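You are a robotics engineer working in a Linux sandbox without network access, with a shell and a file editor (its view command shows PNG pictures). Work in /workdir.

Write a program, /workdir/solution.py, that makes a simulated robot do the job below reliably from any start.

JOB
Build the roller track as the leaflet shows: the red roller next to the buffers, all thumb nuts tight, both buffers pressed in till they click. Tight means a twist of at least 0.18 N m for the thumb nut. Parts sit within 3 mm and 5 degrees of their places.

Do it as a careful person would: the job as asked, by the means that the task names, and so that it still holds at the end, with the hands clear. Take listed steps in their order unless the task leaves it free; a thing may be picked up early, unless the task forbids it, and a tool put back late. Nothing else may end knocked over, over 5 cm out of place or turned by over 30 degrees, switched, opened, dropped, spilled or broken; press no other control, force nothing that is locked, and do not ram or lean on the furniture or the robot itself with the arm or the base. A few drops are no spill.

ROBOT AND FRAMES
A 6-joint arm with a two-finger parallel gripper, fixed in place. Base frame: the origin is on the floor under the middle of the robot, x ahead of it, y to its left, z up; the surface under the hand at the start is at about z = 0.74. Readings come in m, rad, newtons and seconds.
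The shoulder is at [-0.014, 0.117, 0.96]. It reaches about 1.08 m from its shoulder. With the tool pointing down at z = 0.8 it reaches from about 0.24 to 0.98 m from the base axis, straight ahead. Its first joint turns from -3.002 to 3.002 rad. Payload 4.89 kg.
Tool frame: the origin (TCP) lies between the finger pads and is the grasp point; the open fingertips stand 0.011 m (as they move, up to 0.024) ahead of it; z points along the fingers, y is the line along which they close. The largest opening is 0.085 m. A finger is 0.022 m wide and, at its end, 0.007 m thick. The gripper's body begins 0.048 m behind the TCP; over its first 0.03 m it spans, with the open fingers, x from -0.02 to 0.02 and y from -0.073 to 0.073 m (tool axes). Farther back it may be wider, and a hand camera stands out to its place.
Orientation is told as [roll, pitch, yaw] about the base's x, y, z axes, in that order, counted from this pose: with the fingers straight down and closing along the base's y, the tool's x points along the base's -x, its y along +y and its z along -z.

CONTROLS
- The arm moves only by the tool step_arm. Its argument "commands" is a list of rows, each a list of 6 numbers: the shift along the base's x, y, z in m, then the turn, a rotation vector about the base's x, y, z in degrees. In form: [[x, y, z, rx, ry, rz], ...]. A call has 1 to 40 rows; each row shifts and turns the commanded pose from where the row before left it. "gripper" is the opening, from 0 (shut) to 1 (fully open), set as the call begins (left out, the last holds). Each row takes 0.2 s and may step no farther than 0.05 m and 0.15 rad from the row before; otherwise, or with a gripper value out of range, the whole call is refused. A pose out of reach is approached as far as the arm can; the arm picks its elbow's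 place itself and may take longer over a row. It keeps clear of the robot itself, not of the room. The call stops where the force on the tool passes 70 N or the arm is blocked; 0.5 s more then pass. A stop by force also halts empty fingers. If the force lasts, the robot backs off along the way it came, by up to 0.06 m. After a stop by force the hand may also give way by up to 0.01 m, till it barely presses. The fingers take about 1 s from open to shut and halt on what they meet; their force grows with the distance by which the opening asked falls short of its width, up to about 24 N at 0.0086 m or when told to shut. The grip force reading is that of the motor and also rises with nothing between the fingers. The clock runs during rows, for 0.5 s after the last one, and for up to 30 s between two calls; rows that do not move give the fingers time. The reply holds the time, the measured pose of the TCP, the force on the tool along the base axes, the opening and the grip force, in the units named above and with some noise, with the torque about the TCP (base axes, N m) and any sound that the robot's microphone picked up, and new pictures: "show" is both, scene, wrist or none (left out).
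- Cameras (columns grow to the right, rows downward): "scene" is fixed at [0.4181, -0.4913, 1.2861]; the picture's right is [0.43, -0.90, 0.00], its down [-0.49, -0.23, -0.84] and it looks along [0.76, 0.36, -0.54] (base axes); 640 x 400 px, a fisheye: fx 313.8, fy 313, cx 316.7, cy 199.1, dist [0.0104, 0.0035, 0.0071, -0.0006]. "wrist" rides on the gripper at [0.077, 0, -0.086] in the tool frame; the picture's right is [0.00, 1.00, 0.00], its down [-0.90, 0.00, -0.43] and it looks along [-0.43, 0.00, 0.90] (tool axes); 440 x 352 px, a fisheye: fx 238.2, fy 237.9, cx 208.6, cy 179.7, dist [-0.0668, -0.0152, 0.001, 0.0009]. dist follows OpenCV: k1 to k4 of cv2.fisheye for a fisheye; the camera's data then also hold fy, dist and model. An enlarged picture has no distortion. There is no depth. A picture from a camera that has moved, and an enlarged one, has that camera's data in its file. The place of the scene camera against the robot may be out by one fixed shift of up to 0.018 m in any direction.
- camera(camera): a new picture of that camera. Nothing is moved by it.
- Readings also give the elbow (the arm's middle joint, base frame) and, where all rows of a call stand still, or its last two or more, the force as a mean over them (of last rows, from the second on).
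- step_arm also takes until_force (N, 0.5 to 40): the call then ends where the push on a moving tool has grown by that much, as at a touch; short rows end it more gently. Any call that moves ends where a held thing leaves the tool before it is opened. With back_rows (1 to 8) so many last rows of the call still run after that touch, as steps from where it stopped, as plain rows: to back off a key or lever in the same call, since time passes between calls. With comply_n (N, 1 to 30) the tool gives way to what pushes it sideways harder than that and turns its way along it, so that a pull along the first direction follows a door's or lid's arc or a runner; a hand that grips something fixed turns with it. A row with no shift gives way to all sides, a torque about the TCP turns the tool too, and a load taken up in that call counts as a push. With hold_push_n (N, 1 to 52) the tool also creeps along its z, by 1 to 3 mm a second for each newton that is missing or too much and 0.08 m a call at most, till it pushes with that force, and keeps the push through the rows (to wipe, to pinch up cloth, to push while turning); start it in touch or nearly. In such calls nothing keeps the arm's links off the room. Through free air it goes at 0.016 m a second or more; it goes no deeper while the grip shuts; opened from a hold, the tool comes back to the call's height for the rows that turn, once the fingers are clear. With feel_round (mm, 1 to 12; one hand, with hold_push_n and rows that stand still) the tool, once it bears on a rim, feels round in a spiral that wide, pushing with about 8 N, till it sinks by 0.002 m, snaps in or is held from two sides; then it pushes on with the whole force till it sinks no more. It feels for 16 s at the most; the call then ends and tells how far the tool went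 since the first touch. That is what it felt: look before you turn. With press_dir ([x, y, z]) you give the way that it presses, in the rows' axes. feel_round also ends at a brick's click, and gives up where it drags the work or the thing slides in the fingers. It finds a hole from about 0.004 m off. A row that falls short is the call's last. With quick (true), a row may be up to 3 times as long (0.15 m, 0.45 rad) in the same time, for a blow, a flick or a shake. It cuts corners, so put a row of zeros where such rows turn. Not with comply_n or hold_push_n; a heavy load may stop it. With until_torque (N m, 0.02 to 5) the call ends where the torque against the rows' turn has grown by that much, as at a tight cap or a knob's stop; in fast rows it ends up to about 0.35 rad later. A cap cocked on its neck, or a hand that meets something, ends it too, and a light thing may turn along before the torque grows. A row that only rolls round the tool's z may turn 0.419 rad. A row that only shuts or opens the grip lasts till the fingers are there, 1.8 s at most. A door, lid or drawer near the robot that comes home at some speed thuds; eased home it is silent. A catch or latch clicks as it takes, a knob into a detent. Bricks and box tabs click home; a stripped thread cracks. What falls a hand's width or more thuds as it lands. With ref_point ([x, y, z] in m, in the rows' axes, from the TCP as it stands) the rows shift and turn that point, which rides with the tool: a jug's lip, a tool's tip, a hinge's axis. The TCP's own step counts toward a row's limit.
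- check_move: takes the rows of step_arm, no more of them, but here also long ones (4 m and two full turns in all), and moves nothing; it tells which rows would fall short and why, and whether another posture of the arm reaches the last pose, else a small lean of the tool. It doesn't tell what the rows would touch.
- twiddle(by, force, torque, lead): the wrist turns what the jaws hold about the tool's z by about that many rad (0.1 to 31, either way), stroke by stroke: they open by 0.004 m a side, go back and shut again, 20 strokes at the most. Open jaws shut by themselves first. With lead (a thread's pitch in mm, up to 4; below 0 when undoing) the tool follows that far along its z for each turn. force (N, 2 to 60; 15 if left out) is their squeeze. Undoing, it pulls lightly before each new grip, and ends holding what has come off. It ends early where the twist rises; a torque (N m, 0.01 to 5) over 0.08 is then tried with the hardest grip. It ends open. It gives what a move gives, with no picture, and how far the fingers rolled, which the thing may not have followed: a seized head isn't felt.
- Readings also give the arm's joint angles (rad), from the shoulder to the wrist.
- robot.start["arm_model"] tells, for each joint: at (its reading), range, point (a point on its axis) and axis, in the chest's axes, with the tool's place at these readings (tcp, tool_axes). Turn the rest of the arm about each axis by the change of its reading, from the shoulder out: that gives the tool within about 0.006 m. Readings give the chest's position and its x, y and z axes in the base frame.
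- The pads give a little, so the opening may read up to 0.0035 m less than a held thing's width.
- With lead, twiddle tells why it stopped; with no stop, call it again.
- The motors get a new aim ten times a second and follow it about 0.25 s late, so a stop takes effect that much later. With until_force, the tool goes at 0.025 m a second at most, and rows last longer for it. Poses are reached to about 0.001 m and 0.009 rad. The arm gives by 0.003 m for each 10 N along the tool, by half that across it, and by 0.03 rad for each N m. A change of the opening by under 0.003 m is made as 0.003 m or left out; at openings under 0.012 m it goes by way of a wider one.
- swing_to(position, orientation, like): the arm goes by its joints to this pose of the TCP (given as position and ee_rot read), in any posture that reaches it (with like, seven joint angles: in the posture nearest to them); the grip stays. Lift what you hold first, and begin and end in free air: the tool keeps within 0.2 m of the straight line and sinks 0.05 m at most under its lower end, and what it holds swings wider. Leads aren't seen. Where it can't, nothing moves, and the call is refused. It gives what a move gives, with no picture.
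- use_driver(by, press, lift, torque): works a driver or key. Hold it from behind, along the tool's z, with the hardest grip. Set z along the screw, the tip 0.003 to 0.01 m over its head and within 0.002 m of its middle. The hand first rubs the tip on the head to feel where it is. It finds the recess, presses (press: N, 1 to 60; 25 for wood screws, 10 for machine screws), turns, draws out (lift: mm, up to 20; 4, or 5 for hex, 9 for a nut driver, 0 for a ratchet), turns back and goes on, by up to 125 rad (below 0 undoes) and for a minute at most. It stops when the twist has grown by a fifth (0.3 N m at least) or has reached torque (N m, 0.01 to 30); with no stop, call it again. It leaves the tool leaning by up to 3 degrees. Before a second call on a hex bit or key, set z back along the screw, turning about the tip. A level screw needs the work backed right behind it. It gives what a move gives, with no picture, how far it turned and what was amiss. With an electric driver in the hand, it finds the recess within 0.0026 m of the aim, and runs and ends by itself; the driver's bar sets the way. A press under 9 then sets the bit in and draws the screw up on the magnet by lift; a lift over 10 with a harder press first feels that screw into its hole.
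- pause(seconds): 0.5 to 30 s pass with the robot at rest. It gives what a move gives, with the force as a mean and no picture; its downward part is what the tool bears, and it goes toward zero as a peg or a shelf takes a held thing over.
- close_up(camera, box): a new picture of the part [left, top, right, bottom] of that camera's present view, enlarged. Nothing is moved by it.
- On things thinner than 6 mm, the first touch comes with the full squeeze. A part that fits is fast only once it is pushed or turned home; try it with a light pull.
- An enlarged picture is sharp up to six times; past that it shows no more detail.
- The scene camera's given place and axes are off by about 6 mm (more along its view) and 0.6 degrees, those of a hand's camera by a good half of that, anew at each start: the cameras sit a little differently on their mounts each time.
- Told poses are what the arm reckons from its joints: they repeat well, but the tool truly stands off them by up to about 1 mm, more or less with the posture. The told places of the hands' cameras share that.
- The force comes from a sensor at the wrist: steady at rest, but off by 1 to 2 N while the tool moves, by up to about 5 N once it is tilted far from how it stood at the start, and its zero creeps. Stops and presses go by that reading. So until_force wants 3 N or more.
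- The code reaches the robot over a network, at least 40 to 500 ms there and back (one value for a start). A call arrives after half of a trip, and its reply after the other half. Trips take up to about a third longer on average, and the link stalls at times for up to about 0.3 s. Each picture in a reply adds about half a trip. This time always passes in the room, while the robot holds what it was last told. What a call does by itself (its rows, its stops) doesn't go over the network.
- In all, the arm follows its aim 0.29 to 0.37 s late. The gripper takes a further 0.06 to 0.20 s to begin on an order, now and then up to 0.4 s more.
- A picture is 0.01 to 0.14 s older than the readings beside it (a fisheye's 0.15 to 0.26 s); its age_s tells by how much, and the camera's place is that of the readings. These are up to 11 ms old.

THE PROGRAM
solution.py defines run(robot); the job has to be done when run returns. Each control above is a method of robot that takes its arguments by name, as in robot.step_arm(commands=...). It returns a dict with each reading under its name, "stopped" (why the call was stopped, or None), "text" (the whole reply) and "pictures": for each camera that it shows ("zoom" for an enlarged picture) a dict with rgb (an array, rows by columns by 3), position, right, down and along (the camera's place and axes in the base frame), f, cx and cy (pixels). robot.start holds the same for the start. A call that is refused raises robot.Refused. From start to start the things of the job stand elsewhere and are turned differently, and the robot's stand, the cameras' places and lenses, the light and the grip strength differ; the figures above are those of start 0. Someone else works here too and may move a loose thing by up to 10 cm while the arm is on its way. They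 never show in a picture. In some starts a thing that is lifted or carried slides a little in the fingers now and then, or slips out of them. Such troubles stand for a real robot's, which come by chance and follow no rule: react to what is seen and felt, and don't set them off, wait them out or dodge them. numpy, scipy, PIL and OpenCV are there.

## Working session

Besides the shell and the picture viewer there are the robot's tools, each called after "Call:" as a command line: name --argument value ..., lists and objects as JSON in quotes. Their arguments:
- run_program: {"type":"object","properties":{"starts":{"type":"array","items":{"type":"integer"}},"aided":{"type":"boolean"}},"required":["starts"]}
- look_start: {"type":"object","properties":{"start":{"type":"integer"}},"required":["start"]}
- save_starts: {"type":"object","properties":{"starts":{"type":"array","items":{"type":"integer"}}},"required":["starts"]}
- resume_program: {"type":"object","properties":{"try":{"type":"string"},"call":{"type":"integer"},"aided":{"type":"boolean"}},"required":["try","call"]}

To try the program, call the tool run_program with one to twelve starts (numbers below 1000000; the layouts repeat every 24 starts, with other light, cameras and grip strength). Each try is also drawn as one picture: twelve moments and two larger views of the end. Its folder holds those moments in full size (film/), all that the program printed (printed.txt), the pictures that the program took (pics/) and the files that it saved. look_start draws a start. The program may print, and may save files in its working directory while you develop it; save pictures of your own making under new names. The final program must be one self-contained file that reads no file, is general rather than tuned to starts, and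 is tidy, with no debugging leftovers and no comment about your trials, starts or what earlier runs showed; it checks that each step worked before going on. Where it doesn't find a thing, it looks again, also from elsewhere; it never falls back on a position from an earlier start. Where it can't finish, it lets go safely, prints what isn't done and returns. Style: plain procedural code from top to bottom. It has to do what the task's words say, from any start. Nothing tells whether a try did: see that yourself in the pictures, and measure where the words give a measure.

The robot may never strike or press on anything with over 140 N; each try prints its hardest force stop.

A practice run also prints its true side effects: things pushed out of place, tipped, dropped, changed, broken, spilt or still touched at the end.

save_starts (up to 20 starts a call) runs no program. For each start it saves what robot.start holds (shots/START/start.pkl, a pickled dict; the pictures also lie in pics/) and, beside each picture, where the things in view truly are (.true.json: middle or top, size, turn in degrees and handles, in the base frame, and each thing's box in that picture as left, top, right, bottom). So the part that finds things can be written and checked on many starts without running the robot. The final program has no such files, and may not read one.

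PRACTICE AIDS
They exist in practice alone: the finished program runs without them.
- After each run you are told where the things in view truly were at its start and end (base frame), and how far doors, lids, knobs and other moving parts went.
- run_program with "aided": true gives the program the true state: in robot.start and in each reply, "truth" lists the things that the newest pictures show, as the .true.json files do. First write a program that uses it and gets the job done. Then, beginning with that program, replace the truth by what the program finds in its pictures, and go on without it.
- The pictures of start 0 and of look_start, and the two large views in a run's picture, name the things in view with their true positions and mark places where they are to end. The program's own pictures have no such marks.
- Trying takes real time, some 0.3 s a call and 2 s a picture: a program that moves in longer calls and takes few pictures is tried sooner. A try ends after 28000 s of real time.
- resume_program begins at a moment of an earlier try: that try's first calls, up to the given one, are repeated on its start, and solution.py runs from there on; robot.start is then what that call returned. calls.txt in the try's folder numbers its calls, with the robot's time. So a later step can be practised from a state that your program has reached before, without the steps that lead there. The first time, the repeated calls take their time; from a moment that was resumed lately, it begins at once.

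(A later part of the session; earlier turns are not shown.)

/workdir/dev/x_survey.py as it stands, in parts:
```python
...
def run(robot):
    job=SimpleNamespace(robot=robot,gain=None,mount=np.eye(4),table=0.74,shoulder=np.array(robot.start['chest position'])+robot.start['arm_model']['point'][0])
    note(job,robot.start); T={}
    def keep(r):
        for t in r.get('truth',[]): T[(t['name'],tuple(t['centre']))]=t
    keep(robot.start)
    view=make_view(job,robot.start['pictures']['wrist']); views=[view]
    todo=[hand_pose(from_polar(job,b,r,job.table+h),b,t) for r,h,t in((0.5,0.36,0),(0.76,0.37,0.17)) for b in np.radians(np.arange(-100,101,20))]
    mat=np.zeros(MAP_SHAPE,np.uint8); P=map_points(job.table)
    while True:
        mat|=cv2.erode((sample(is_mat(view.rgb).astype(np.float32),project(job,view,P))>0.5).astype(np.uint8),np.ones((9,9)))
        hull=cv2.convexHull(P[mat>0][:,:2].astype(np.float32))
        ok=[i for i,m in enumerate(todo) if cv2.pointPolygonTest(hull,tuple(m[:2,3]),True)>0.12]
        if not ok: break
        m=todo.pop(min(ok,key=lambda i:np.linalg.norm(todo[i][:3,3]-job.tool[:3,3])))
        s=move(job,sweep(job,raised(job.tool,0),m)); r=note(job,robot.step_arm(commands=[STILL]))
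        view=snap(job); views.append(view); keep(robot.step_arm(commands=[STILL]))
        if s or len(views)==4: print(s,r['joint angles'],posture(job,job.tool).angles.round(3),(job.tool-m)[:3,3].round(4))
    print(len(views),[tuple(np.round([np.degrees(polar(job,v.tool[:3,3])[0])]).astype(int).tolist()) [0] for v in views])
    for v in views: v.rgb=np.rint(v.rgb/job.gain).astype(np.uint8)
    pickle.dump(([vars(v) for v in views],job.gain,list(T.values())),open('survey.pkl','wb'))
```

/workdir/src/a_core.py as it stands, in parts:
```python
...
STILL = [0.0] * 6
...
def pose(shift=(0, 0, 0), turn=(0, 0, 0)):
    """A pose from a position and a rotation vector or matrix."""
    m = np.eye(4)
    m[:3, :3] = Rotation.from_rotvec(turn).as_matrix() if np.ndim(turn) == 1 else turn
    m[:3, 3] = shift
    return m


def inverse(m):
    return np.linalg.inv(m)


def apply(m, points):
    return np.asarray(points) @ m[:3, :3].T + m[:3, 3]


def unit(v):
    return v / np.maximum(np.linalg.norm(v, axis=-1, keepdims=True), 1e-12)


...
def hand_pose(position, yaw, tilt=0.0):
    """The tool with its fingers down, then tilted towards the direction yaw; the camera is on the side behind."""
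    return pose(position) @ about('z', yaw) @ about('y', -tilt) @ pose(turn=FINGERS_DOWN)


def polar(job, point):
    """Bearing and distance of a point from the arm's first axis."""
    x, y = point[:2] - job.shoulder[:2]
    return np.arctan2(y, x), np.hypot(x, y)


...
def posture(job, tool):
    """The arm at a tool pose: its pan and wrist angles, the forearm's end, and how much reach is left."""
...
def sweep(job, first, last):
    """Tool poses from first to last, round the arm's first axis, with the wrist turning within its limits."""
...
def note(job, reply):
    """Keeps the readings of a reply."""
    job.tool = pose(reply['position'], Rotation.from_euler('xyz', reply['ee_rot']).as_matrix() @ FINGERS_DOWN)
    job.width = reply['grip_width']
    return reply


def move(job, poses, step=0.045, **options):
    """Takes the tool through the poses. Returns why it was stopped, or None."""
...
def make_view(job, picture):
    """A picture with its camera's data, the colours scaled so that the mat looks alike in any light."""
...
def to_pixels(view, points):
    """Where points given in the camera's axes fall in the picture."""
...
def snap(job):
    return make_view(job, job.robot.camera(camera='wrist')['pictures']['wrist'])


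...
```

```bash
cd /workdir && cat >> src/a_core.py <<'E'


def zoom(job, points, margin=6):
    """An enlarged picture of the part of the wrist camera's view that holds the points."""
    lens = job.lens
    pixels = to_pixels(lens, apply(inverse(job.tool @ inverse(lens.tool) @ lens.told @ job.mount), points))
    size = np.array(lens.rgb.shape[1::-1])
    low, high = np.clip(pixels.min(0), 0, size), np.clip(pixels.max(0), 0, size)
    half = np.clip((high - low).max() / 2 + margin, 30, size.min() / 2)
    middle = np.clip((low + high) / 2, half, size - half)
    box = [int(v) for v in np.r_[middle - half, middle + half]]
    return make_view(job, job.robot.close_up(camera='wrist', box=box)['pictures']['zoom'])


def viewing_pose(job, point, yaw, tilt, distance, aside=0.0):
    """A tool pose from which the camera sees the point at that distance, clear of the fingers."""
    eye = (inverse(job.lens.tool) @ job.lens.told)[:3, 3]
    return hand_pose(point, yaw, tilt) @ pose(-eye - distance * unit(np.array([-0.25, aside, 1.0])))
E
python - <<'E'
s=open('/workdir/dev/x_survey.py').read()
s=s.replace("views=[view]","views=[view]; job.lens=view")
s=s.replace("        if s or len(views)==4: print(s,r['joint angles'],posture(job,job.tool).angles.round(3),(job.tool-m)[:3,3].round(4))\n","        if s: print(s)\n")
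s=s[:s.index("    print(len(views)")]+'''    TT=list(T.values()); calib=[]; looks=[]
    fr=[t for t in TT if 'frame' in t['name']][0]; C=np.r_[fr['centre'][:2],0.76]; az=polar(job,C)[0]
    def go(m):
        s=move(job,sweep(job,job.tool,m)); note(job,robot.step_arm(commands=[STILL]))
        if s: print(s)
    for y,t,d,a in [(80,0,0.32,-0.3),(0,25,0.32,0),(0,0,0.32,0.35),(-80,25,0.32,-0.2),(-160,10,0.32,0)]:
        m=viewing_pose(job,C,az+np.radians(y),np.radians(t),d,a)
        if posture(job,m).spare<0: print('skip',y,t); continue
        go(m); calib.append(snap(job))
    go(viewing_pose(job,C,az,0,0.42))
    for t in sorted([t for t in TT if any(k in t['name'] for k in ('steel','red roller','rail','nut','buffer'))],key=lambda t:polar(job,np.array(t['centre']))[0]):
        P=np.array(t['centre']); az=polar(job,P)[0]
        for tilt in (0,10,20,30,40):
            m=viewing_pose(job,P,az,np.radians(tilt),0.42)
            if posture(job,m).spare>0.01: break
        go(m); h=max(t['size'])/2+0.01
        looks.append((t,zoom(job,P+np.array([[h,0,0],[-h,0,0],[0,h,0],[0,-h,0]]))))
    for v in views+calib+[l[1] for l in looks]: v.rgb=np.rint(v.rgb/job.gain).astype(np.uint8)
    pickle.dump(dict(views=[vars(v) for v in views],calib=[vars(v) for v in calib],looks=[(t,vars(v)) for t,v in looks],gain=job.gain,truth=TT),open('survey.pkl','wb'))
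    print(len(views),len(calib),len(looks))
'''
open('/workdir/dev/x_survey.py','w').write(s)
E
cat src/a_core.py dev/x_survey.py > solution.py
```

```text
(no output)
```

Call:
run_program --starts '[24,25,26,27,28,29,30,31,32,33,34,35]' --aided true

```text
start 24: the program ran to its end; ended at 142 s after 106 calls; force stops 0; side effects: none; picture: runs/015_start24/film.png
truly, at the start (base frame, m): track frame middle [0.567, -0.148, 0.775], turned 88.0 degrees; steel roller middle [0.538, 0.294, 0.766], turned -87.0 degrees; steel roller middle [0.665, 0.14, 0.755], turned -88.0 degrees; steel roller middle [0.548, -0.422, 0.766], turned -55.0 degrees; steel roller middle [0.582, -0.471, 0.766], turned -55.0 degrees; steel roller middle [0.616, -0.521, 0.766], turned -55.0 degrees; red roller middle [0.541, 0.234, 0.766], turned -87.0 degrees; guide rail middle [0.712, -0.127, 0.748], turned -84.0 degrees; guide rail middle [0.792, -0.214, 0.748], turned -91.0 degrees; thumb nut middle [0.683, 0.062, 0.748], turned -62.0 degrees; thumb nut middle [0.923, 0.233, 0.748], turned -17.0 degrees; thumb nut middle [0.782, 0.228, 0.748], turned 23.0 degrees; thumb nut middle [0.716, 0.277, 0.748], turned 157.0 degrees; rubber buffer middle [0.748, -0.411, 0.75], turned 172.0 degrees; rubber buffer middle [0.934, -0.456, 0.75], turned -22.0 degrees; roller cradle middle [0.541, 0.234, 0.755], turned -87.0 degrees
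truly, at the end (base frame, m): track frame middle [0.567, -0.148, 0.775], turned 88.0 degrees; steel roller middle [0.538, 0.294, 0.766], turned -87.0 degrees; steel roller middle [0.665, 0.14, 0.755], turned -88.0 degrees; steel roller middle [0.548, -0.422, 0.766], turned -55.0 degrees; steel roller middle [0.582, -0.471, 0.766], turned -55.0 degrees; steel roller middle [0.616, -0.521, 0.766], turned -55.0 degrees; red roller middle [0.541, 0.234, 0.766], turned -87.0 degrees; guide rail middle [0.712, -0.127, 0.748], turned -84.0 degrees; guide rail middle [0.792, -0.214, 0.748], turned -91.0 degrees; thumb nut middle [0.683, 0.062, 0.748], turned -62.0 degrees; thumb nut middle [0.782, 0.228, 0.748], turned 23.0 degrees; thumb nut middle [0.716, 0.277, 0.748], turned 157.0 degrees; rubber buffer middle [0.748, -0.411, 0.75], turned 172.0 degrees; rubber buffer middle [0.934, -0.456, 0.75], turned -22.0 degrees; roller cradle middle [0.541, 0.234, 0.755], turned -87.0 degrees; red lead middle [0.548, 0.529, 0.743]
truly, parts that move: label remover bottle trigger turns from 0 (shut) to 20 (open) degrees: -0 at the start, -0 to -0 on the way, -0 at the end
12 5 15

start 25: the program ran to its end; ended at 156 s after 103 calls; force stops 0; side effects: none; picture: runs/015_start25/film.png
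truly, at the start (base frame, m): track frame middle [0.584, -0.201, 0.775], turned 23.0 degrees; steel roller middle [0.65, 0.339, 0.755], turned -105.0 degrees; steel roller middle [0.634, 0.095, 0.758], turned -161.0 degrees; steel roller middle [0.661, -0.47, 0.766], turned -90.0 degrees; steel roller middle [0.661, -0.53, 0.766], turned -90.0 degrees; steel roller middle [0.664, -0.659, 0.755], turned -112.0 degrees; red roller middle [0.661, 0.225, 0.766], turned -90.0 degrees; guide rail middle [0.801, -0.235, 0.748], turned -90.0 degrees; guide rail middle [0.858, -0.096, 0.748], turned -88.0 degrees; thumb nut middle [0.86, 0.165, 0.748], turned -174.0 degrees; thumb nut middle [0.865, 0.228, 0.748], turned 120.0 degrees; thumb nut middle [0.86, 0.276, 0.748], turned -179.0 degrees; thumb nut middle [0.837, 0.374, 0.748], turned -115.0 degrees; rubber buffer middle [0.862, -0.501, 0.75], turned -137.0 degrees; rubber buffer middle [0.848, -0.586, 0.75], turned 97.0 degrees; roller cradle middle [0.661, 0.225, 0.755], turned -90.0 degrees
truly, at the end (base frame, m): track frame middle [0.584, -0.201, 0.775], turned 23.0 degrees; steel roller middle [0.65, 0.339, 0.755], turned -105.0 degrees; steel roller middle [0.634, 0.095, 0.758], turned -161.0 degrees; steel roller middle [0.661, -0.47, 0.766], turned -90.0 degrees; steel roller middle [0.661, -0.53, 0.766], turned -90.0 degrees; steel roller middle [0.664, -0.659, 0.755], turned -112.0 degrees; red roller middle [0.661, 0.225, 0.766], turned -90.0 degrees; guide rail middle [0.801, -0.235, 0.748], turned -90.0 degrees; guide rail middle [0.858, -0.096, 0.748], turned -88.0 degrees; thumb nut middle [0.86, 0.165, 0.748], turned -174.0 degrees; thumb nut middle [0.865, 0.228, 0.748], turned 120.0 degrees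; thumb nut middle [0.86, 0.276, 0.748], turned -179.0 degrees; thumb nut middle [0.837, 0.374, 0.748], turned -115.0 degrees; rubber buffer middle [0.862, -0.501, 0.75], turned -137.0 degrees; rubber buffer middle [0.848, -0.586, 0.75], turned 97.0 degrees; roller cradle middle [0.661, 0.225, 0.755], turned -90.0 degrees
12 5 14

start 26: the program ran to its end; ended at 139 s after 103 calls; force stops 0; side effects: none; picture: runs/015_start26/film.png
truly, at the start (base frame, m): track frame middle [0.577, -0.199, 0.775], turned -113.0 degrees; steel roller middle [0.708, 0.212, 0.766], turned -119.0 degrees; steel roller middle [0.651, 0.106, 0.766], turned -119.0 degrees; steel roller middle [0.644, -0.499, 0.766], turned -120.0 degrees; steel roller middle [0.614, -0.551, 0.766], turned -120.0 degrees; steel roller middle [0.584, -0.603, 0.766], turned -120.0 degrees; red roller middle [0.679, 0.159, 0.766], turned -119.0 degrees; guide rail middle [0.773, -0.308, 0.748], turned -87.0 degrees; guide rail middle [0.835, -0.266, 0.748], turned -86.0 degrees; thumb nut middle [0.824, 0.067, 0.748], turned -85.0 degrees; thumb nut middle [0.87, 0.121, 0.748], turned 28.0 degrees; thumb nut middle [0.935, 0.159, 0.748], turned -102.0 degrees; thumb nut middle [0.969, 0.284, 0.748], turned 11.0 degrees; rubber buffer middle [0.928, -0.442, 0.75], turned 23.0 degrees; rubber buffer middle [0.979, -0.53, 0.75], turned 158.0 degrees
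truly, at the end (base frame, m): track frame middle [0.577, -0.199, 0.775], turned -113.0 degrees; steel roller middle [0.708, 0.212, 0.766], turned -119.0 degrees; steel roller middle [0.651, 0.106, 0.766], turned -119.0 degrees; steel roller middle [0.644, -0.499, 0.766], turned -120.0 degrees; steel roller middle [0.614, -0.551, 0.766], turned -120.0 degrees; steel roller middle [0.584, -0.603, 0.766], turned -120.0 degrees; red roller middle [0.679, 0.159, 0.766], turned -119.0 degrees; guide rail middle [0.773, -0.308, 0.748], turned -87.0 degrees; guide rail middle [0.835, -0.266, 0.748], turned -86.0 degrees; thumb nut middle [0.824, 0.067, 0.748], turned -85.0 degrees; thumb nut middle [0.87, 0.121, 0.748], turned 28.0 degrees; thumb nut middle [0.935, 0.159, 0.748], turned -102.0 degrees; thumb nut middle [0.969, 0.284, 0.748], turned 11.0 degrees; rubber buffer middle [0.928, -0.442, 0.75], turned 23.0 degrees; rubber buffer middle [0.979, -0.53, 0.75], turned 158.0 degrees; roller cradle middle [0.679, 0.159, 0.755], turned -119.0 degrees
12 5 14

start 27: the program ran to its end; ended at 125 s after 98 calls; force stops 0; side effects: none; picture: runs/015_start27/film.png
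truly, at the start (base frame, m): track frame middle [0.638, 0.239, 0.775], turned -64.0 degrees; steel roller middle [0.268, 0.509, 0.766], turned -48.0 degrees; steel roller middle [0.348, 0.419, 0.766], turned -48.0 degrees; steel roller middle [0.83, 0.01, 0.766], turned -70.0 degrees; steel roller middle [0.85, -0.046, 0.766], turned -70.0 degrees; steel roller middle [0.871, -0.103, 0.766], turned -70.0 degrees; red roller middle [0.308, 0.464, 0.766], turned -48.0 degrees; guide rail middle [0.821, 0.307, 0.748], turned -45.0 degrees; guide rail middle [0.817, 0.368, 0.748], turned -47.0 degrees; thumb nut middle [0.542, 0.56, 0.748], turned -140.0 degrees; thumb nut middle [0.61, 0.686, 0.748], turned 149.0 degrees; thumb nut middle [0.425, 0.722, 0.748], turned -6.0 degrees; thumb nut middle [0.413, 0.784, 0.748], turned -71.0 degrees; rubber buffer middle [0.98, 0.252, 0.75], turned 116.0 degrees; rubber buffer middle [0.967, 0.056, 0.772], turned 27.0 degrees; roller cradle middle [0.308, 0.464, 0.755], turned -48.0 degrees
truly, at the end (base frame, m): track frame middle [0.638, 0.239, 0.775], turned -64.0 degrees; steel roller middle [0.268, 0.509, 0.766], turned -48.0 degrees; steel roller middle [0.348, 0.419, 0.766], turned -48.0 degrees; steel roller middle [0.83, 0.01, 0.766], turned -70.0 degrees; steel roller middle [0.85, -0.046, 0.766], turned -70.0 degrees; steel roller middle [0.871, -0.103, 0.766], turned -70.0 degrees; red roller middle [0.308, 0.464, 0.766], turned -48.0 degrees; guide rail middle [0.821, 0.307, 0.748], turned -45.0 degrees; guide rail middle [0.817, 0.368, 0.748], turned -47.0 degrees; thumb nut middle [0.542, 0.56, 0.748], turned -140.0 degrees; thumb nut middle [0.425, 0.722, 0.748], turned -6.0 degrees; thumb nut middle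 [0.413, 0.784, 0.748], turned -71.0 degrees; rubber buffer middle [0.98, 0.252, 0.75], turned 116.0 degrees; rubber buffer middle [0.967, 0.056, 0.772], turned 27.0 degrees; roller cradle middle [0.308, 0.464, 0.755], turned -48.0 degrees; red lead middle [0.12, 0.726, 0.743]
truly, parts that move: paper lid turns from 0 (shut) to 100 (open) degrees: -0 at the start, -0 to -0 on the way, -0 at the end
10 5 15

start 28: the program ran to its end; ended at 103 s after 87 calls; force stops 0; side effects: none; picture: runs/015_start28/film.png
truly, at the start (base frame, m): track frame middle [0.657, -0.162, 0.775], turned -179.0 degrees; steel roller middle [0.708, 0.342, 0.766], turned -95.0 degrees; steel roller middle [0.718, 0.119, 0.755], turned 162.0 degrees; steel roller middle [0.747, -0.304, 0.766], turned -93.0 degrees; steel roller middle [0.745, -0.364, 0.766], turned -93.0 degrees; steel roller middle [0.742, -0.424, 0.766], turned -93.0 degrees; red roller middle [0.703, 0.282, 0.766], turned -95.0 degrees; guide rail middle [0.885, -0.187, 0.748], turned -86.0 degrees; guide rail middle [0.958, -0.186, 0.748], turned -87.0 degrees; thumb nut middle [0.793, -0.005, 0.748], turned -155.0 degrees; thumb nut middle [0.908, 0.199, 0.748], turned -142.0 degrees; thumb nut middle [0.881, 0.268, 0.748], turned -64.0 degrees; rubber buffer middle [0.988, -0.382, 0.75], turned 66.0 degrees; rubber buffer middle [0.949, -0.499, 0.75], turned 89.0 degrees; roller cradle middle [0.745, -0.364, 0.755], turned -93.0 degrees
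truly, at the end (base frame, m): track frame middle [0.657, -0.162, 0.775], turned -179.0 degrees; steel roller middle [0.708, 0.342, 0.766], turned -95.0 degrees; steel roller middle [0.718, 0.119, 0.755], turned 162.0 degrees; steel roller middle [0.747, -0.304, 0.766], turned -93.0 degrees; steel roller middle [0.745, -0.364, 0.766], turned -93.0 degrees; steel roller middle [0.742, -0.424, 0.766], turned -93.0 degrees; red roller middle [0.703, 0.282, 0.766], turned -95.0 degrees; guide rail middle [0.885, -0.187, 0.748], turned -86.0 degrees; guide rail middle [0.958, -0.186, 0.748], turned -87.0 degrees; thumb nut middle [0.793, -0.005, 0.748], turned -155.0 degrees; thumb nut middle [0.908, 0.199, 0.748], turned -142.0 degrees; thumb nut middle [1.032, 0.321, 0.748], turned -12.0 degrees; thumb nut middle [0.881, 0.268, 0.748], turned -64.0 degrees; rubber buffer middle [0.988, -0.382, 0.75], turned 66.0 degrees; rubber buffer middle [0.949, -0.499, 0.75], turned 89.0 degrees; roller cradle middle [0.703, 0.282, 0.755], turned -95.0 degrees
truly, parts that move: paper lid turns from 0 (shut) to 100 (open) degrees: -0 at the start, -0 to -0 on the way, -0 at the end
8 5 14

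start 29: the program ran to its end; ended at 123 s after 106 calls; force stops 0; side effects: none; picture: runs/015_start29/film.png
truly, at the start (base frame, m): track frame middle [0.525, -0.165, 0.775], turned 141.0 degrees; steel roller middle [0.616, 0.278, 0.766], turned -85.0 degrees; steel roller middle [0.611, 0.117, 0.759], turned -40.0 degrees; steel roller middle [0.526, -0.393, 0.766], turned -95.0 degrees; steel roller middle [0.52, -0.453, 0.766], turned -95.0 degrees; steel roller middle [0.64, -0.606, 0.755], turned -98.0 degrees; red roller middle [0.622, 0.219, 0.766], turned -85.0 degrees; guide rail middle [0.759, -0.214, 0.748], turned -89.0 degrees; guide rail middle [0.8, -0.239, 0.748], turned -90.0 degrees; thumb nut middle [0.755, 0.158, 0.748], turned 6.0 degrees; thumb nut middle [0.821, 0.161, 0.748], turned -130.0 degrees; thumb nut middle [0.795, 0.282, 0.748], turned -177.0 degrees; thumb nut middle [0.585, 0.376, 0.748], turned -151.0 degrees; rubber buffer middle [0.692, -0.433, 0.75], turned -83.0 degrees; rubber buffer middle [0.864, -0.377, 0.75], turned -148.0 degrees; roller cradle middle [0.52, -0.453, 0.755], turned -95.0 degrees
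truly, at the end (base frame, m): track frame middle [0.525, -0.165, 0.775], turned 141.0 degrees; steel roller middle [0.616, 0.278, 0.766], turned -85.0 degrees; steel roller middle [0.611, 0.117, 0.759], turned -40.0 degrees; steel roller middle [0.526, -0.393, 0.766], turned -95.0 degrees; steel roller middle [0.52, -0.453, 0.766], turned -95.0 degrees; steel roller middle [0.64, -0.606, 0.755], turned -98.0 degrees; red roller middle [0.622, 0.219, 0.766], turned -85.0 degrees; guide rail middle [0.759, -0.214, 0.748], turned -89.0 degrees; guide rail middle [0.8, -0.239, 0.748], turned -90.0 degrees; thumb nut middle [0.755, 0.158, 0.748], turned 6.0 degrees; thumb nut middle [0.821, 0.161, 0.748], turned -130.0 degrees; thumb nut middle [0.795, 0.282, 0.748], turned -177.0 degrees; thumb nut middle [0.585, 0.376, 0.748], turned -151.0 degrees; rubber buffer middle [0.692, -0.433, 0.75], turned -83.0 degrees; rubber buffer middle [0.864, -0.377, 0.75], turned -148.0 degrees; roller cradle middle [0.622, 0.219, 0.755], turned -85.0 degrees
12 5 15

start 30: the program ran to its end; ended at 123 s after 106 calls; force stops 0; side effects: none; picture: runs/015_start30/film.png
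truly, at the start (base frame, m): track frame middle [0.573, -0.259, 0.775], turned 63.0 degrees; steel roller middle [0.555, 0.263, 0.766], turned -95.0 degrees; steel roller middle [0.568, -0.005, 0.755], turned 115.0 degrees; steel roller middle [0.628, -0.533, 0.766], turned -109.0 degrees; steel roller middle [0.609, -0.59, 0.766], turned -109.0 degrees; steel roller middle [0.59, -0.647, 0.766], turned -109.0 degrees; red roller middle [0.549, 0.204, 0.766], turned -95.0 degrees; guide rail middle [0.771, -0.284, 0.748], turned -89.0 degrees; guide rail middle [0.852, -0.233, 0.748], turned -94.0 degrees; thumb nut middle [0.833, 0.033, 0.748], turned -33.0 degrees; thumb nut middle [0.697, 0.104, 0.748], turned 102.0 degrees; thumb nut middle [0.762, 0.174, 0.748], turned -127.0 degrees; rubber buffer middle [0.905, -0.49, 0.75], turned -16.0 degrees; rubber buffer middle [0.819, -0.595, 0.75], turned -86.0 degrees; roller cradle middle [0.609, -0.59, 0.755], turned -109.0 degrees
truly, at the end (base frame, m): track frame middle [0.573, -0.259, 0.775], turned 63.0 degrees; steel roller middle [0.555, 0.263, 0.766], turned -95.0 degrees; steel roller middle [0.568, -0.005, 0.755], turned 115.0 degrees; steel roller middle [0.628, -0.533, 0.766], turned -109.0 degrees; steel roller middle [0.609, -0.59, 0.766], turned -109.0 degrees; steel roller middle [0.59, -0.647, 0.766], turned -109.0 degrees; red roller middle [0.549, 0.204, 0.766], turned -95.0 degrees; guide rail middle [0.771, -0.284, 0.748], turned -89.0 degrees; guide rail middle [0.852, -0.233, 0.748], turned -94.0 degrees; thumb nut middle [0.833, 0.033, 0.748], turned -33.0 degrees; thumb nut middle [0.697, 0.104, 0.748], turned 102.0 degrees; thumb nut middle [0.762, 0.174, 0.748], turned -127.0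 degrees; rubber buffer middle [0.905, -0.49, 0.75], turned -16.0 degrees; rubber buffer middle [0.819, -0.595, 0.75], turned -86.0 degrees; roller cradle middle [0.549, 0.204, 0.755], turned -95.0 degrees; red lead middle [0.598, 0.479, 0.743]
truly, parts that move: paper lid turns from 0 (shut) to 100 (open) degrees: -0 at the start, -0 to -0 on the way, -0 at the end; label remover bottle trigger turns from 0 (shut) to 20 (open) degrees: -0 at the start, -0 to -0 on the way, -0 at the end
12 5 15

start 31: the program ran to its end; ended at 143 s after 103 calls; force stops 0; side effects: none; picture: runs/015_start31/film.png
truly, at the start (base frame, m): track frame middle [0.594, -0.246, 0.775], turned -58.0 degrees; steel roller middle [0.662, 0.227, 0.766], turned -96.0 degrees; steel roller middle [0.649, 0.108, 0.766], turned -96.0 degrees; steel roller middle [0.608, -0.538, 0.766], turned -91.0 degrees; steel roller middle [0.607, -0.598, 0.766], turned -91.0 degrees; steel roller middle [0.676, -0.703, 0.755], turned 84.0 degrees; red roller middle [0.655, 0.167, 0.766], turned -96.0 degrees; guide rail middle [0.798, -0.307, 0.748], turned -87.0 degrees; guide rail middle [0.859, -0.199, 0.748], turned -84.0 degrees; thumb nut middle [0.809, 0.013, 0.748], turned 7.0 degrees; thumb nut middle [0.826, 0.137, 0.748], turned 129.0 degrees; thumb nut middle [0.669, 0.298, 0.748], turned 162.0 degrees; thumb nut middle [0.832, 0.268, 0.748], turned -13.0 degrees; rubber buffer middle [0.92, -0.472, 0.75], turned -15.0 degrees; rubber buffer middle [0.912, -0.55, 0.75], turned -120.0 degrees; roller cradle middle [0.607, -0.598, 0.755], turned -91.0 degrees
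truly, at the end (base frame, m): track frame middle [0.594, -0.246, 0.775], turned -58.0 degrees; steel roller middle [0.662, 0.227, 0.766], turned -96.0 degrees; steel roller middle [0.649, 0.108, 0.766], turned -96.0 degrees; steel roller middle [0.608, -0.538, 0.766], turned -91.0 degrees; steel roller middle [0.607, -0.598, 0.766], turned -91.0 degrees; steel roller middle [0.676, -0.703, 0.755], turned 84.0 degrees; red roller middle [0.655, 0.167, 0.766], turned -96.0 degrees; guide rail middle [0.798, -0.307, 0.748], turned -87.0 degrees; guide rail middle [0.859, -0.199, 0.748], turned -84.0 degrees; thumb nut middle [0.809, 0.013, 0.748], turned 7.0 degrees; thumb nut middle [0.826, 0.137, 0.748], turned 129.0 degrees; thumb nut middle [0.669, 0.298, 0.748], turned 162.0 degrees; thumb nut middle [0.832, 0.268, 0.748], turned -13.0 degrees; rubber buffer middle [0.92, -0.472, 0.75], turned -15.0 degrees; rubber buffer middle [0.912, -0.55, 0.75], turned -120.0 degrees; roller cradle middle [0.655, 0.167, 0.755], turned -96.0 degrees
12 5 14

start 32: the program ran to its end; ended at 134 s after 94 calls; force stops 0; side effects: none; picture: runs/015_start32/film.png
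truly, at the start (base frame, m): track frame middle [0.549, -0.292, 0.775], turned -85.0 degrees; steel roller middle [0.711, 0.235, 0.766], turned -90.0 degrees; steel roller middle [0.666, -0.039, 0.755], turned -83.0 degrees; steel roller middle [0.698, -0.518, 0.766], turned -90.0 degrees; steel roller middle [0.699, -0.578, 0.766], turned -90.0 degrees; steel roller middle [0.699, -0.638, 0.766], turned -90.0 degrees; red roller middle [0.711, 0.175, 0.766], turned -90.0 degrees; guide rail middle [0.788, -0.208, 0.748], turned -64.0 degrees; guide rail middle [0.9, -0.289, 0.748], turned -90.0 degrees; thumb nut middle [0.871, -0.021, 0.748], turned -90.0 degrees; thumb nut middle [0.835, 0.088, 0.748], turned -170.0 degrees; thumb nut middle [0.96, 0.22, 0.748], turned -27.0 degrees; thumb nut middle [0.63, 0.316, 0.748], turned 167.0 degrees; rubber buffer middle [0.98, -0.452, 0.75], turned -97.0 degrees; rubber buffer middle [0.943, -0.534, 0.75], turned 43.0 degrees; roller cradle middle [0.699, -0.578, 0.755], turned -90.0 degrees
truly, at the end (base frame, m): track frame middle [0.549, -0.292, 0.775], turned -85.0 degrees; steel roller middle [0.711, 0.235, 0.766], turned -90.0 degrees; steel roller middle [0.666, -0.039, 0.755], turned -83.0 degrees; steel roller middle [0.698, -0.518, 0.766], turned -90.0 degrees; steel roller middle [0.699, -0.578, 0.766], turned -90.0 degrees; steel roller middle [0.699, -0.638, 0.766], turned -90.0 degrees; red roller middle [0.711, 0.175, 0.766], turned -90.0 degrees; guide rail middle [0.788, -0.208, 0.748], turned -64.0 degrees; guide rail middle [0.9, -0.289, 0.748], turned -90.0 degrees; thumb nut middle [0.871, -0.021, 0.748], turned -90.0 degrees; thumb nut middle [0.835, 0.088, 0.748], turned -170.0 degrees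; thumb nut middle [0.96, 0.22, 0.748], turned -27.0 degrees; thumb nut middle [0.63, 0.316, 0.748], turned 167.0 degrees; rubber buffer middle [0.98, -0.452, 0.75], turned -97.0 degrees; rubber buffer middle [0.943, -0.534, 0.75], turned 43.0 degrees; roller cradle middle [0.711, 0.175, 0.755], turned -90.0 degrees
truly, parts that move: paper lid turns from 0 (shut) to 100 (open) degrees: -0 at the start, -0 to -0 on the way, -0 at the end
9 5 15

start 33: the program ran to its end; ended at 129 s after 103 calls; force stops 0; side effects: none; picture: runs/015_start33/film.png
truly, at the start (base frame, m): track frame middle [0.571, -0.243, 0.775], turned -43.0 degrees; steel roller middle [0.609, 0.285, 0.766], turned -109.0 degrees; steel roller middle [0.59, 0.076, 0.755], turned 21.0 degrees; steel roller middle [0.555, -0.482, 0.766], turned -93.0 degrees; steel roller middle [0.551, -0.542, 0.766], turned -93.0 degrees; steel roller middle [0.548, -0.602, 0.766], turned -93.0 degrees; red roller middle [0.59, 0.228, 0.766], turned -109.0 degrees; guide rail middle [0.811, -0.249, 0.748], turned -91.0 degrees; guide rail middle [0.85, -0.239, 0.748], turned -90.0 degrees; thumb nut middle [0.732, 0.052, 0.748], turned 128.0 degrees; thumb nut middle [0.782, 0.236, 0.748], turned -9.0 degrees; thumb nut middle [0.925, 0.207, 0.748], turned -69.0 degrees; thumb nut middle [0.845, 0.296, 0.748], turned 81.0 degrees; rubber buffer middle [0.909, -0.458, 0.75], turned 124.0 degrees; rubber buffer middle [0.855, -0.508, 0.75], turned 94.0 degrees; roller cradle middle [0.551, -0.542, 0.755], turned -93.0 degrees
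truly, at the end (base frame, m): track frame middle [0.571, -0.243, 0.775], turned -43.0 degrees; steel roller middle [0.609, 0.285, 0.766], turned -109.0 degrees; steel roller middle [0.59, 0.076, 0.755], turned 21.0 degrees; steel roller middle [0.555, -0.482, 0.766], turned -93.0 degrees; steel roller middle [0.551, -0.542, 0.766], turned -93.0 degrees; steel roller middle [0.548, -0.602, 0.766], turned -93.0 degrees; red roller middle [0.59, 0.228, 0.766], turned -109.0 degrees; guide rail middle [0.811, -0.249, 0.748], turned -91.0 degrees; guide rail middle [0.85, -0.239, 0.748], turned -90.0 degrees; thumb nut middle [0.732, 0.052, 0.748], turned 128.0 degrees; thumb nut middle [0.782, 0.236, 0.748], turned -9.0 degrees; thumb nut middle [0.925, 0.207, 0.748], turned -69.0 degrees; thumb nut middle [0.845, 0.296, 0.748], turned 81.0 degrees; rubber buffer middle [0.909, -0.458, 0.75], turned 124.0 degrees; rubber buffer middle [0.855, -0.508, 0.75], turned 94.0 degrees; roller cradle middle [0.59, 0.228, 0.755], turned -109.0 degrees
truly, parts that move: paper lid turns from 0 (shut) to 100 (open) degrees: -0 at the start, -0 to -0 on the way, -0 at the end
12 5 14

start 34: the program ran to its end; ended at 111 s after 94 calls; force stops 0; side effects: none; picture: runs/015_start34/film.png
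truly, at the start (base frame, m): track frame middle [0.671, -0.035, 0.775], turned 85.0 degrees; steel roller middle [0.712, 0.375, 0.766], turned -109.0 degrees; steel roller middle [0.674, 0.261, 0.766], turned -109.0 degrees; steel roller middle [0.59, -0.358, 0.758], turned 171.0 degrees; steel roller middle [0.558, -0.484, 0.766], turned -114.0 degrees; steel roller middle [0.533, -0.538, 0.766], turned -114.0 degrees; red roller middle [0.693, 0.318, 0.766], turned -109.0 degrees; guide rail middle [0.856, -0.197, 0.748], turned -86.0 degrees; guide rail middle [0.918, -0.158, 0.748], turned -90.0 degrees; thumb nut middle [0.873, 0.06, 0.748], turned -54.0 degrees; thumb nut middle [0.98, 0.242, 0.748], turned -85.0 degrees; thumb nut middle [0.877, 0.158, 0.748], turned -177.0 degrees; thumb nut middle [0.832, 0.368, 0.748], turned 110.0 degrees; rubber buffer middle [0.733, -0.381, 0.75], turned -161.0 degrees; rubber buffer middle [0.964, -0.36, 0.75], turned 24.0 degrees; roller cradle middle [0.558, -0.484, 0.755], turned -114.0 degrees
truly, at the end (base frame, m): track frame middle [0.671, -0.035, 0.775], turned 85.0 degrees; steel roller middle [0.712, 0.375, 0.766], turned -109.0 degrees; steel roller middle [0.674, 0.261, 0.766], turned -109.0 degrees; steel roller middle [0.59, -0.358, 0.758], turned 171.0 degrees; steel roller middle [0.558, -0.484, 0.766], turned -114.0 degrees; steel roller middle [0.533, -0.538, 0.766], turned -114.0 degrees; red roller middle [0.693, 0.318, 0.766], turned -109.0 degrees; guide rail middle [0.856, -0.197, 0.748], turned -86.0 degrees; guide rail middle [0.918, -0.158, 0.748], turned -90.0 degrees; thumb nut middle [0.873, 0.06, 0.748], turned -54.0 degrees; thumb nut middle [0.98, 0.242, 0.748], turned -85.0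 degrees; thumb nut middle [0.877, 0.158, 0.748], turned -177.0 degrees; thumb nut middle [0.832, 0.368, 0.748], turned 110.0 degrees; rubber buffer middle [0.733, -0.381, 0.75], turned -161.0 degrees; rubber buffer middle [0.964, -0.36, 0.75], turned 24.0 degrees; roller cradle middle [0.693, 0.318, 0.755], turned -109.0 degrees
truly, parts that move: paper lid turns from 0 (shut) to 100 (open) degrees: -0 at the start, -0 to -0 on the way, -0 at the end
9 5 15

start 35: the program ran to its end; ended at 113 s after 98 calls; force stops 0; side effects: none; picture: runs/015_start35/film.png
truly, at the start (base frame, m): track frame middle [0.549, 0.228, 0.775], turned 37.0 degrees; steel roller middle [0.377, 0.583, 0.755], turned -29.0 degrees; steel roller middle [0.497, 0.461, 0.766], turned -35.0 degrees; steel roller middle [0.739, 0.027, 0.758], turned 55.0 degrees; steel roller middle [0.86, -0.012, 0.766], turned -26.0 degrees; steel roller middle [0.914, -0.039, 0.766], turned -26.0 degrees; red roller middle [0.447, 0.495, 0.766], turned -35.0 degrees; guide rail middle [0.773, 0.354, 0.748], turned -41.0 degrees; guide rail middle [0.796, 0.407, 0.748], turned -44.0 degrees; thumb nut middle [0.583, 0.542, 0.748], turned -60.0 degrees; thumb nut middle [0.536, 0.709, 0.748], turned 112.0 degrees; thumb nut middle [0.321, 0.655, 0.748], turned 37.0 degrees; thumb nut middle [0.412, 0.77, 0.748], turned 1.0 degrees; rubber buffer middle [0.962, 0.358, 0.75], turned 60.0 degrees; rubber buffer middle [1.072, 0.308, 0.75], turned 109.0 degrees; roller cradle middle [0.447, 0.495, 0.755], turned -35.0 degrees
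truly, at the end (base frame, m): track frame middle [0.549, 0.228, 0.775], turned 37.0 degrees; steel roller middle [0.377, 0.583, 0.755], turned -29.0 degrees; steel roller middle [0.497, 0.461, 0.766], turned -35.0 degrees; steel roller middle [0.739, 0.027, 0.758], turned 55.0 degrees; steel roller middle [0.86, -0.012, 0.766], turned -26.0 degrees; steel roller middle [0.914, -0.039, 0.766], turned -26.0 degrees; red roller middle [0.447, 0.495, 0.766], turned -35.0 degrees; guide rail middle [0.773, 0.354, 0.748], turned -41.0 degrees; guide rail middle [0.796, 0.407, 0.748], turned -44.0 degrees; thumb nut middle [0.583, 0.542, 0.748], turned -60.0 degrees; thumb nut middle [0.536, 0.709, 0.748], turned 112.0 degrees; thumb nut middle [0.321, 0.655, 0.748], turned 37.0 degrees; thumb nut middle [0.412, 0.77, 0.748], turned 1.0 degrees; rubber buffer middle [0.962, 0.358, 0.75], turned 60.0 degrees; rubber buffer middle [1.072, 0.308, 0.75], turned 109.0 degrees; roller cradle middle [0.447, 0.495, 0.755], turned -35.0 degrees
truly, parts that move: paper lid turns from 0 (shut) to 100 (open) degrees: -0 at the start, -0 to -0 on the way, -0 at the end; label remover bottle trigger turns from 0 (shut) to 20 (open) degrees: -0 at the start, -0 to -0 on the way, -0 at the end
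10 5 15
```

```bash
cd /workdir && cat > dev/data.py <<'E'
import pickle,glob,numpy as np,cv2
from types import SimpleNamespace as NS
def load(s):
    d=pickle.load(open(sorted(glob.glob(f'/workdir/runs/*_start{s}/survey.pkl'))[-1],'rb'))
    def v(x): x=NS(**x); x.rgb=x.rgb.astype(np.float32)*d['gain']; return x
    return NS(views=[v(x) for x in d['views']],calib=[v(x) for x in d['calib']],looks=[(t,v(x)) for t,x in d['looks']],truth=d['truth'],gain=d['gain'])
def bgr(rgb): return np.ascontiguousarray(np.clip(rgb[...,::-1]*130,0,255).astype(np.uint8))
def montage(ims,cols,size,out='m.png',labels=None):
    o=[]
    for k,im in enumerate(ims):
        if im.dtype!=np.uint8: im=bgr(im)
        if im.ndim==2: im=cv2.cvtColor(im,cv2.COLOR_GRAY2BGR)
        s=size/max(im.shape[:2]); im=cv2.resize(im,None,fx=s,fy=s,interpolation=cv2.INTER_CUBIC if s>1 else cv2.INTER_AREA)
        if labels: cv2.putText(im,str(labels[k]),(3,14),0,0.45,(0,255,255),1)
        o.append(im)
    H=max(i.shape[0] for i in o); W=max(i.shape[1] for i in o); M=np.zeros(((len(o)+cols-1)//cols*H,cols*W,3),np.uint8)
    for k,i in enumerate(o): M[k//cols*H:k//cols*H+i.shape[0],k%cols*W:k%cols*W+i.shape[1]]=i
    cv2.imwrite(out,M)
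E
python - <<'E'
import sys; sys.path.insert(0,'/workdir/dev')
from data import *
ims=[]
for s in (25,27,29):
    D=load(s); print(1/D.gain); ims+=[v.rgb for t,v in D.looks][:14]
montage(ims,7,260,'/workdir/m.png')
E
```

```text
[105.333336  98.        94.93671 ]
[100.      103.99999 107.59493]
[114.666664 113.       113.92405 ]
```

View /workdir/m.png

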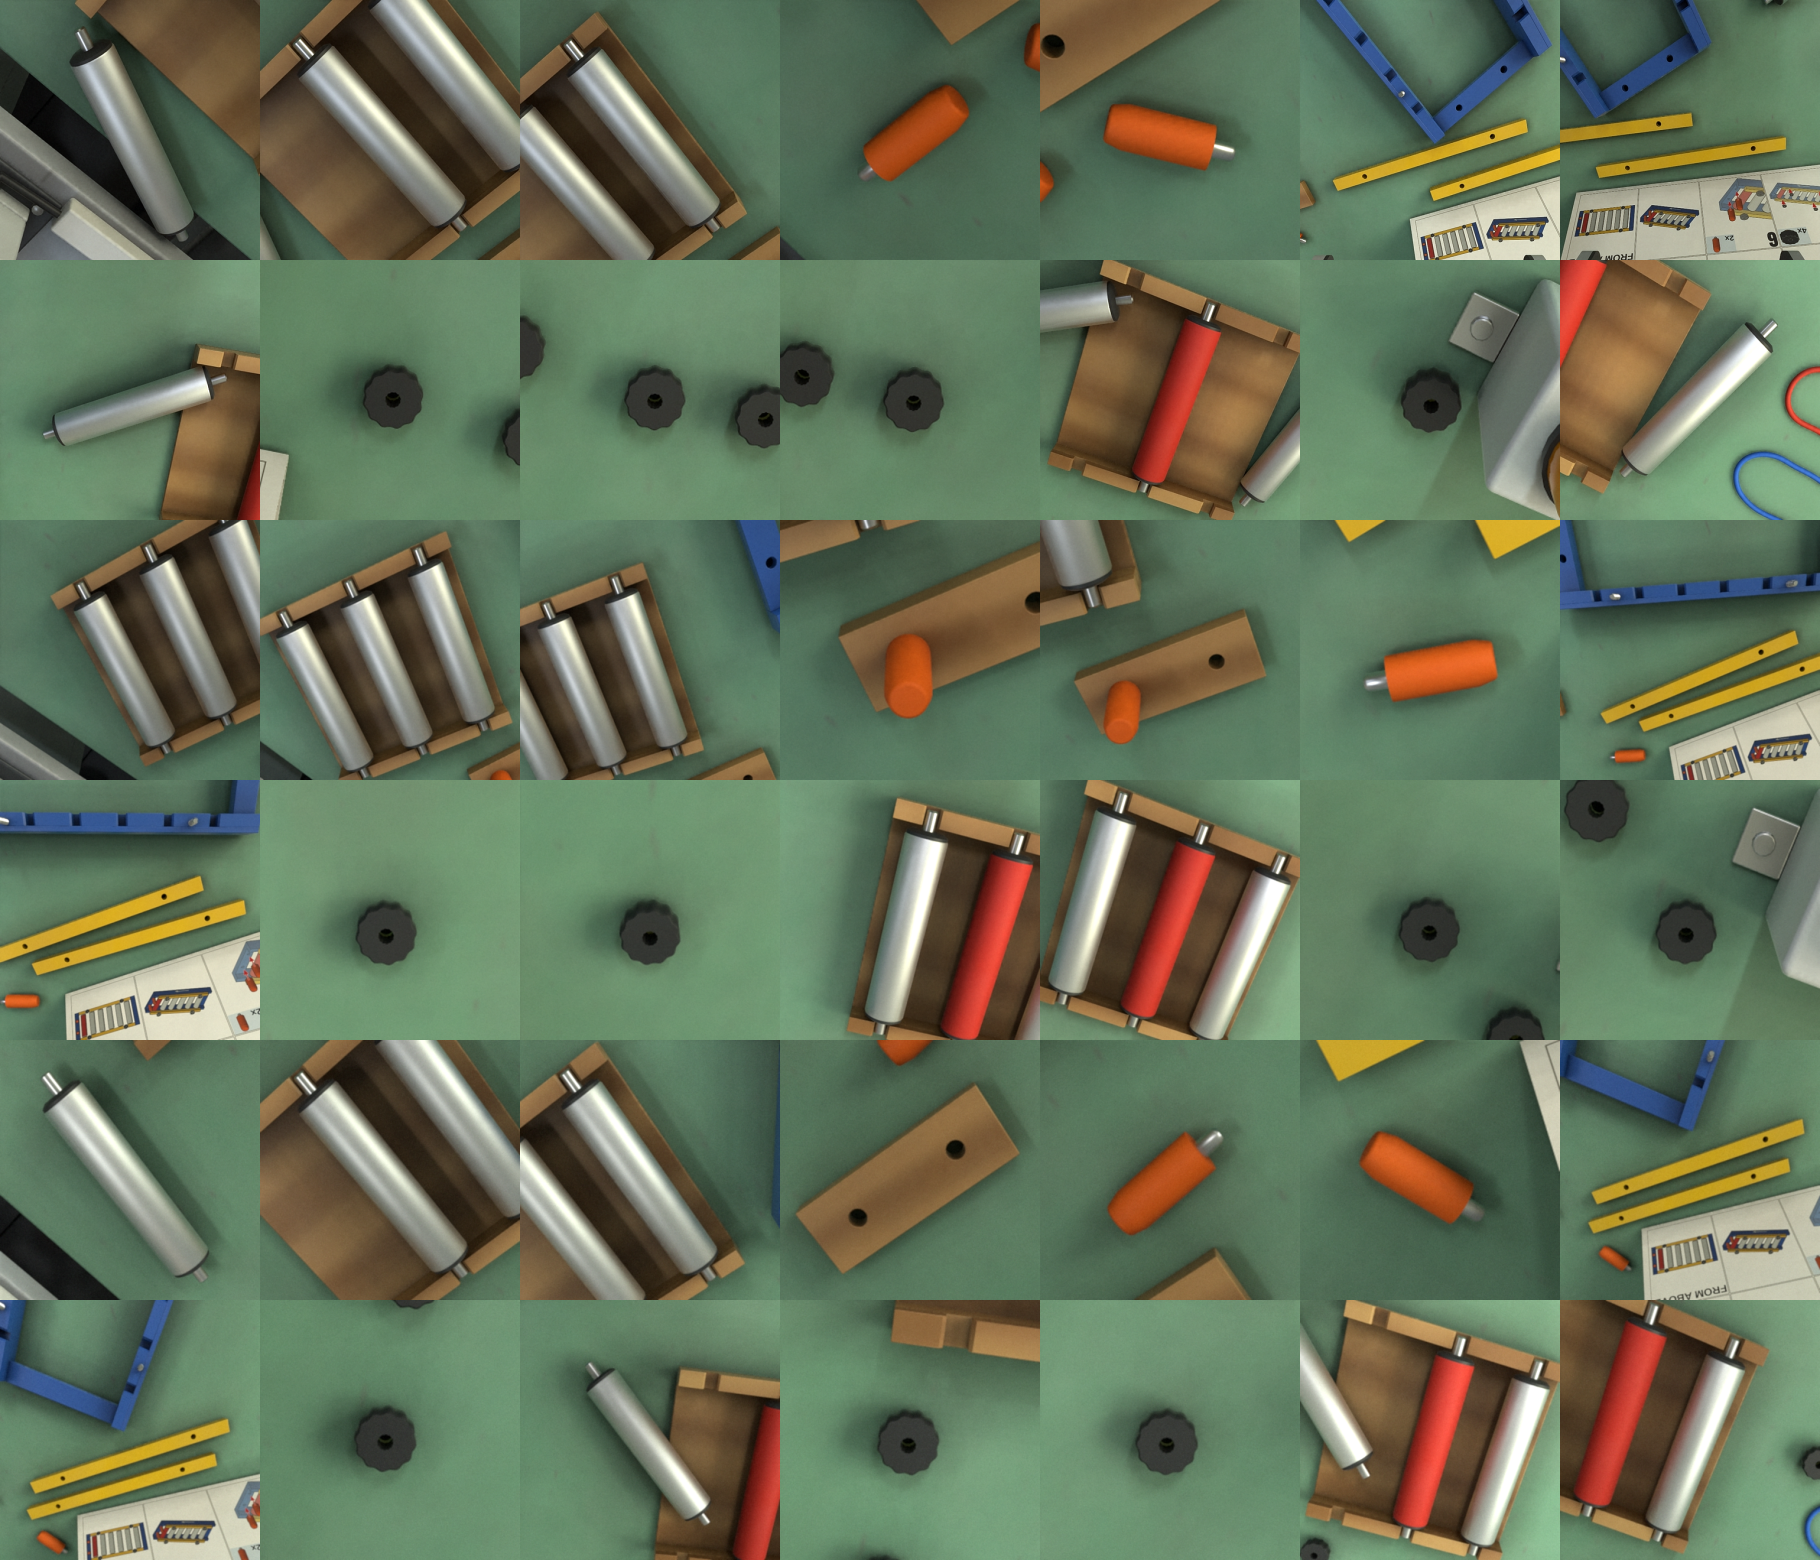

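```bash
cd /workdir && cat > /tmp/c.py <<'E'
import sys; sys.path[:0]=['/workdir/dev','/workdir/src']
from data import *
from a_core import *
import collections
np.set_printoptions(precision=2,suppress=True,linewidth=200)
acc=collections.defaultdict(list)
job=NS(mount=np.eye(4))
def feat(c): l=np.log(c+0.02); return np.stack([l[...,0]-l[...,1],l[...,2]-l[...,1],c.max(-1)],-1)
H=np.zeros((300,400))
for s in range(24,36):
    D=load(s)
    for t,v in D.looks:
        n=t['name']; f=feat(cv2.GaussianBlur(v.rgb,(0,0),1.2)).reshape(-1,3)
        H+=np.histogram2d(f[:,1],f[:,0],bins=(300,400),range=((-2,1),(-1.5,2.5)))[0]
        if n=='roller cradle': continue
        rgb=v.rgb.reshape(-1,3)
        if 'nut' in n: m=(f[:,2]<0.42)&(np.hypot(*(np.indices((440,440))-220)).ravel()<50)
        elif 'buffer' in n: m=f[:,0]>0.55
        elif 'rail' in n: m=(f[:,1]<-0.8)&(f[:,0]<0.4)
        elif 'red' in n: m=f[:,0]>0.8
        else: m=(abs(f[:,0])<0.13)&(f[:,1]>-0.15)&(f[:,2]>0.45)
        acc[n].append(f[m][::20])
        acc['mat'].append(f[(f[:,0]<-0.18)&(f[:,1]<-0.08)][::200]); acc['blue'].append(f[f[:,1]>0.25][::20]); acc['wood'].append(f[(f[:,0]>0.2)&(f[:,0]<0.55)&(f[:,1]>-0.7)&(f[:,1]<-0.2)][::50])
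for k,a in acc.items():
    a=np.vstack(a); print(k,len(a)); print(np.percentile(a,[1,10,50,90,99],axis=0).T)
im=cv2.applyColorMap(np.clip(np.log(H+1)*22,0,255).astype(np.uint8),cv2.COLORMAP_JET); im=cv2.resize(im,None,fx=2.5,fy=2.5)
for a in np.arange(-1.5,2.5,0.5): cv2.putText(im,'%.1f'%a,(int((a+1.5)*250),12),0,0.4,(255,255,255)); cv2.line(im,(int((a+1.5)*250),0),(int((a+1.5)*250),750),(128,128,128))
for a in np.arange(-2,1,0.5): cv2.putText(im,'%.1f'%a,(0,int((a+2)*250)+12),0,0.4,(255,255,255)); cv2.line(im,(0,int((a+2)*250)),(1000,int((a+2)*250)),(128,128,128))
cv2.imwrite('/workdir/m.png',im)
E
python /tmp/c.py
```

```text
steel roller 107102
[[-0.1  -0.04 -0.02  0.01  0.08]
 [-0.15 -0.13 -0.07 -0.01  0.03]
 [ 0.54  0.79  1.18  1.69  2.14]]
mat 109864
[[-0.34 -0.31 -0.28 -0.25 -0.21]
 [-0.3  -0.28 -0.25 -0.21 -0.17]
 [ 0.47  0.7   0.95  1.17  1.38]]
blue 21117
[[-0.71 -0.53 -0.44 -0.35 -0.19]
 [ 0.26  0.35  0.49  0.53  0.64]
 [ 0.31  0.61  0.95  1.11  1.49]]
wood 90518
[[ 0.2   0.22  0.26  0.31  0.4 ]
 [-0.64 -0.5  -0.44 -0.36 -0.27]
 [ 0.23  0.37  0.7   1.11  1.39]]
buffer block 1051
[[ 0.57  0.75  0.82  0.85  0.86]
 [-1.33 -1.21 -1.02 -0.83 -0.63]
 [ 0.52  0.93  1.33  1.55  1.59]]
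rubber buffer 16975
[[ 0.59  0.76  0.81  0.84  0.86]
 [-1.36 -1.22 -1.05 -0.88 -0.66]
 [ 0.59  0.92  1.32  1.59  1.82]]
guide rail 20170
[[ 0.07  0.15  0.21  0.23  0.24]
 [-1.73 -1.58 -1.36 -0.99 -0.82]
 [ 0.64  0.92  1.42  1.63  1.7 ]]
thumb nut 9444
[[-0.29 -0.19 -0.04 -0.01  0.01]
 [-0.74 -0.21 -0.09 -0.06 -0.04]
 [ 0.04  0.22  0.38  0.41  0.42]]
red roller 11170
[[ 0.85  1.05  1.17  1.31  1.38]
 [-0.35 -0.3  -0.22 -0.17 -0.14]
 [ 0.52  0.8   1.39  1.74  1.9 ]]
```

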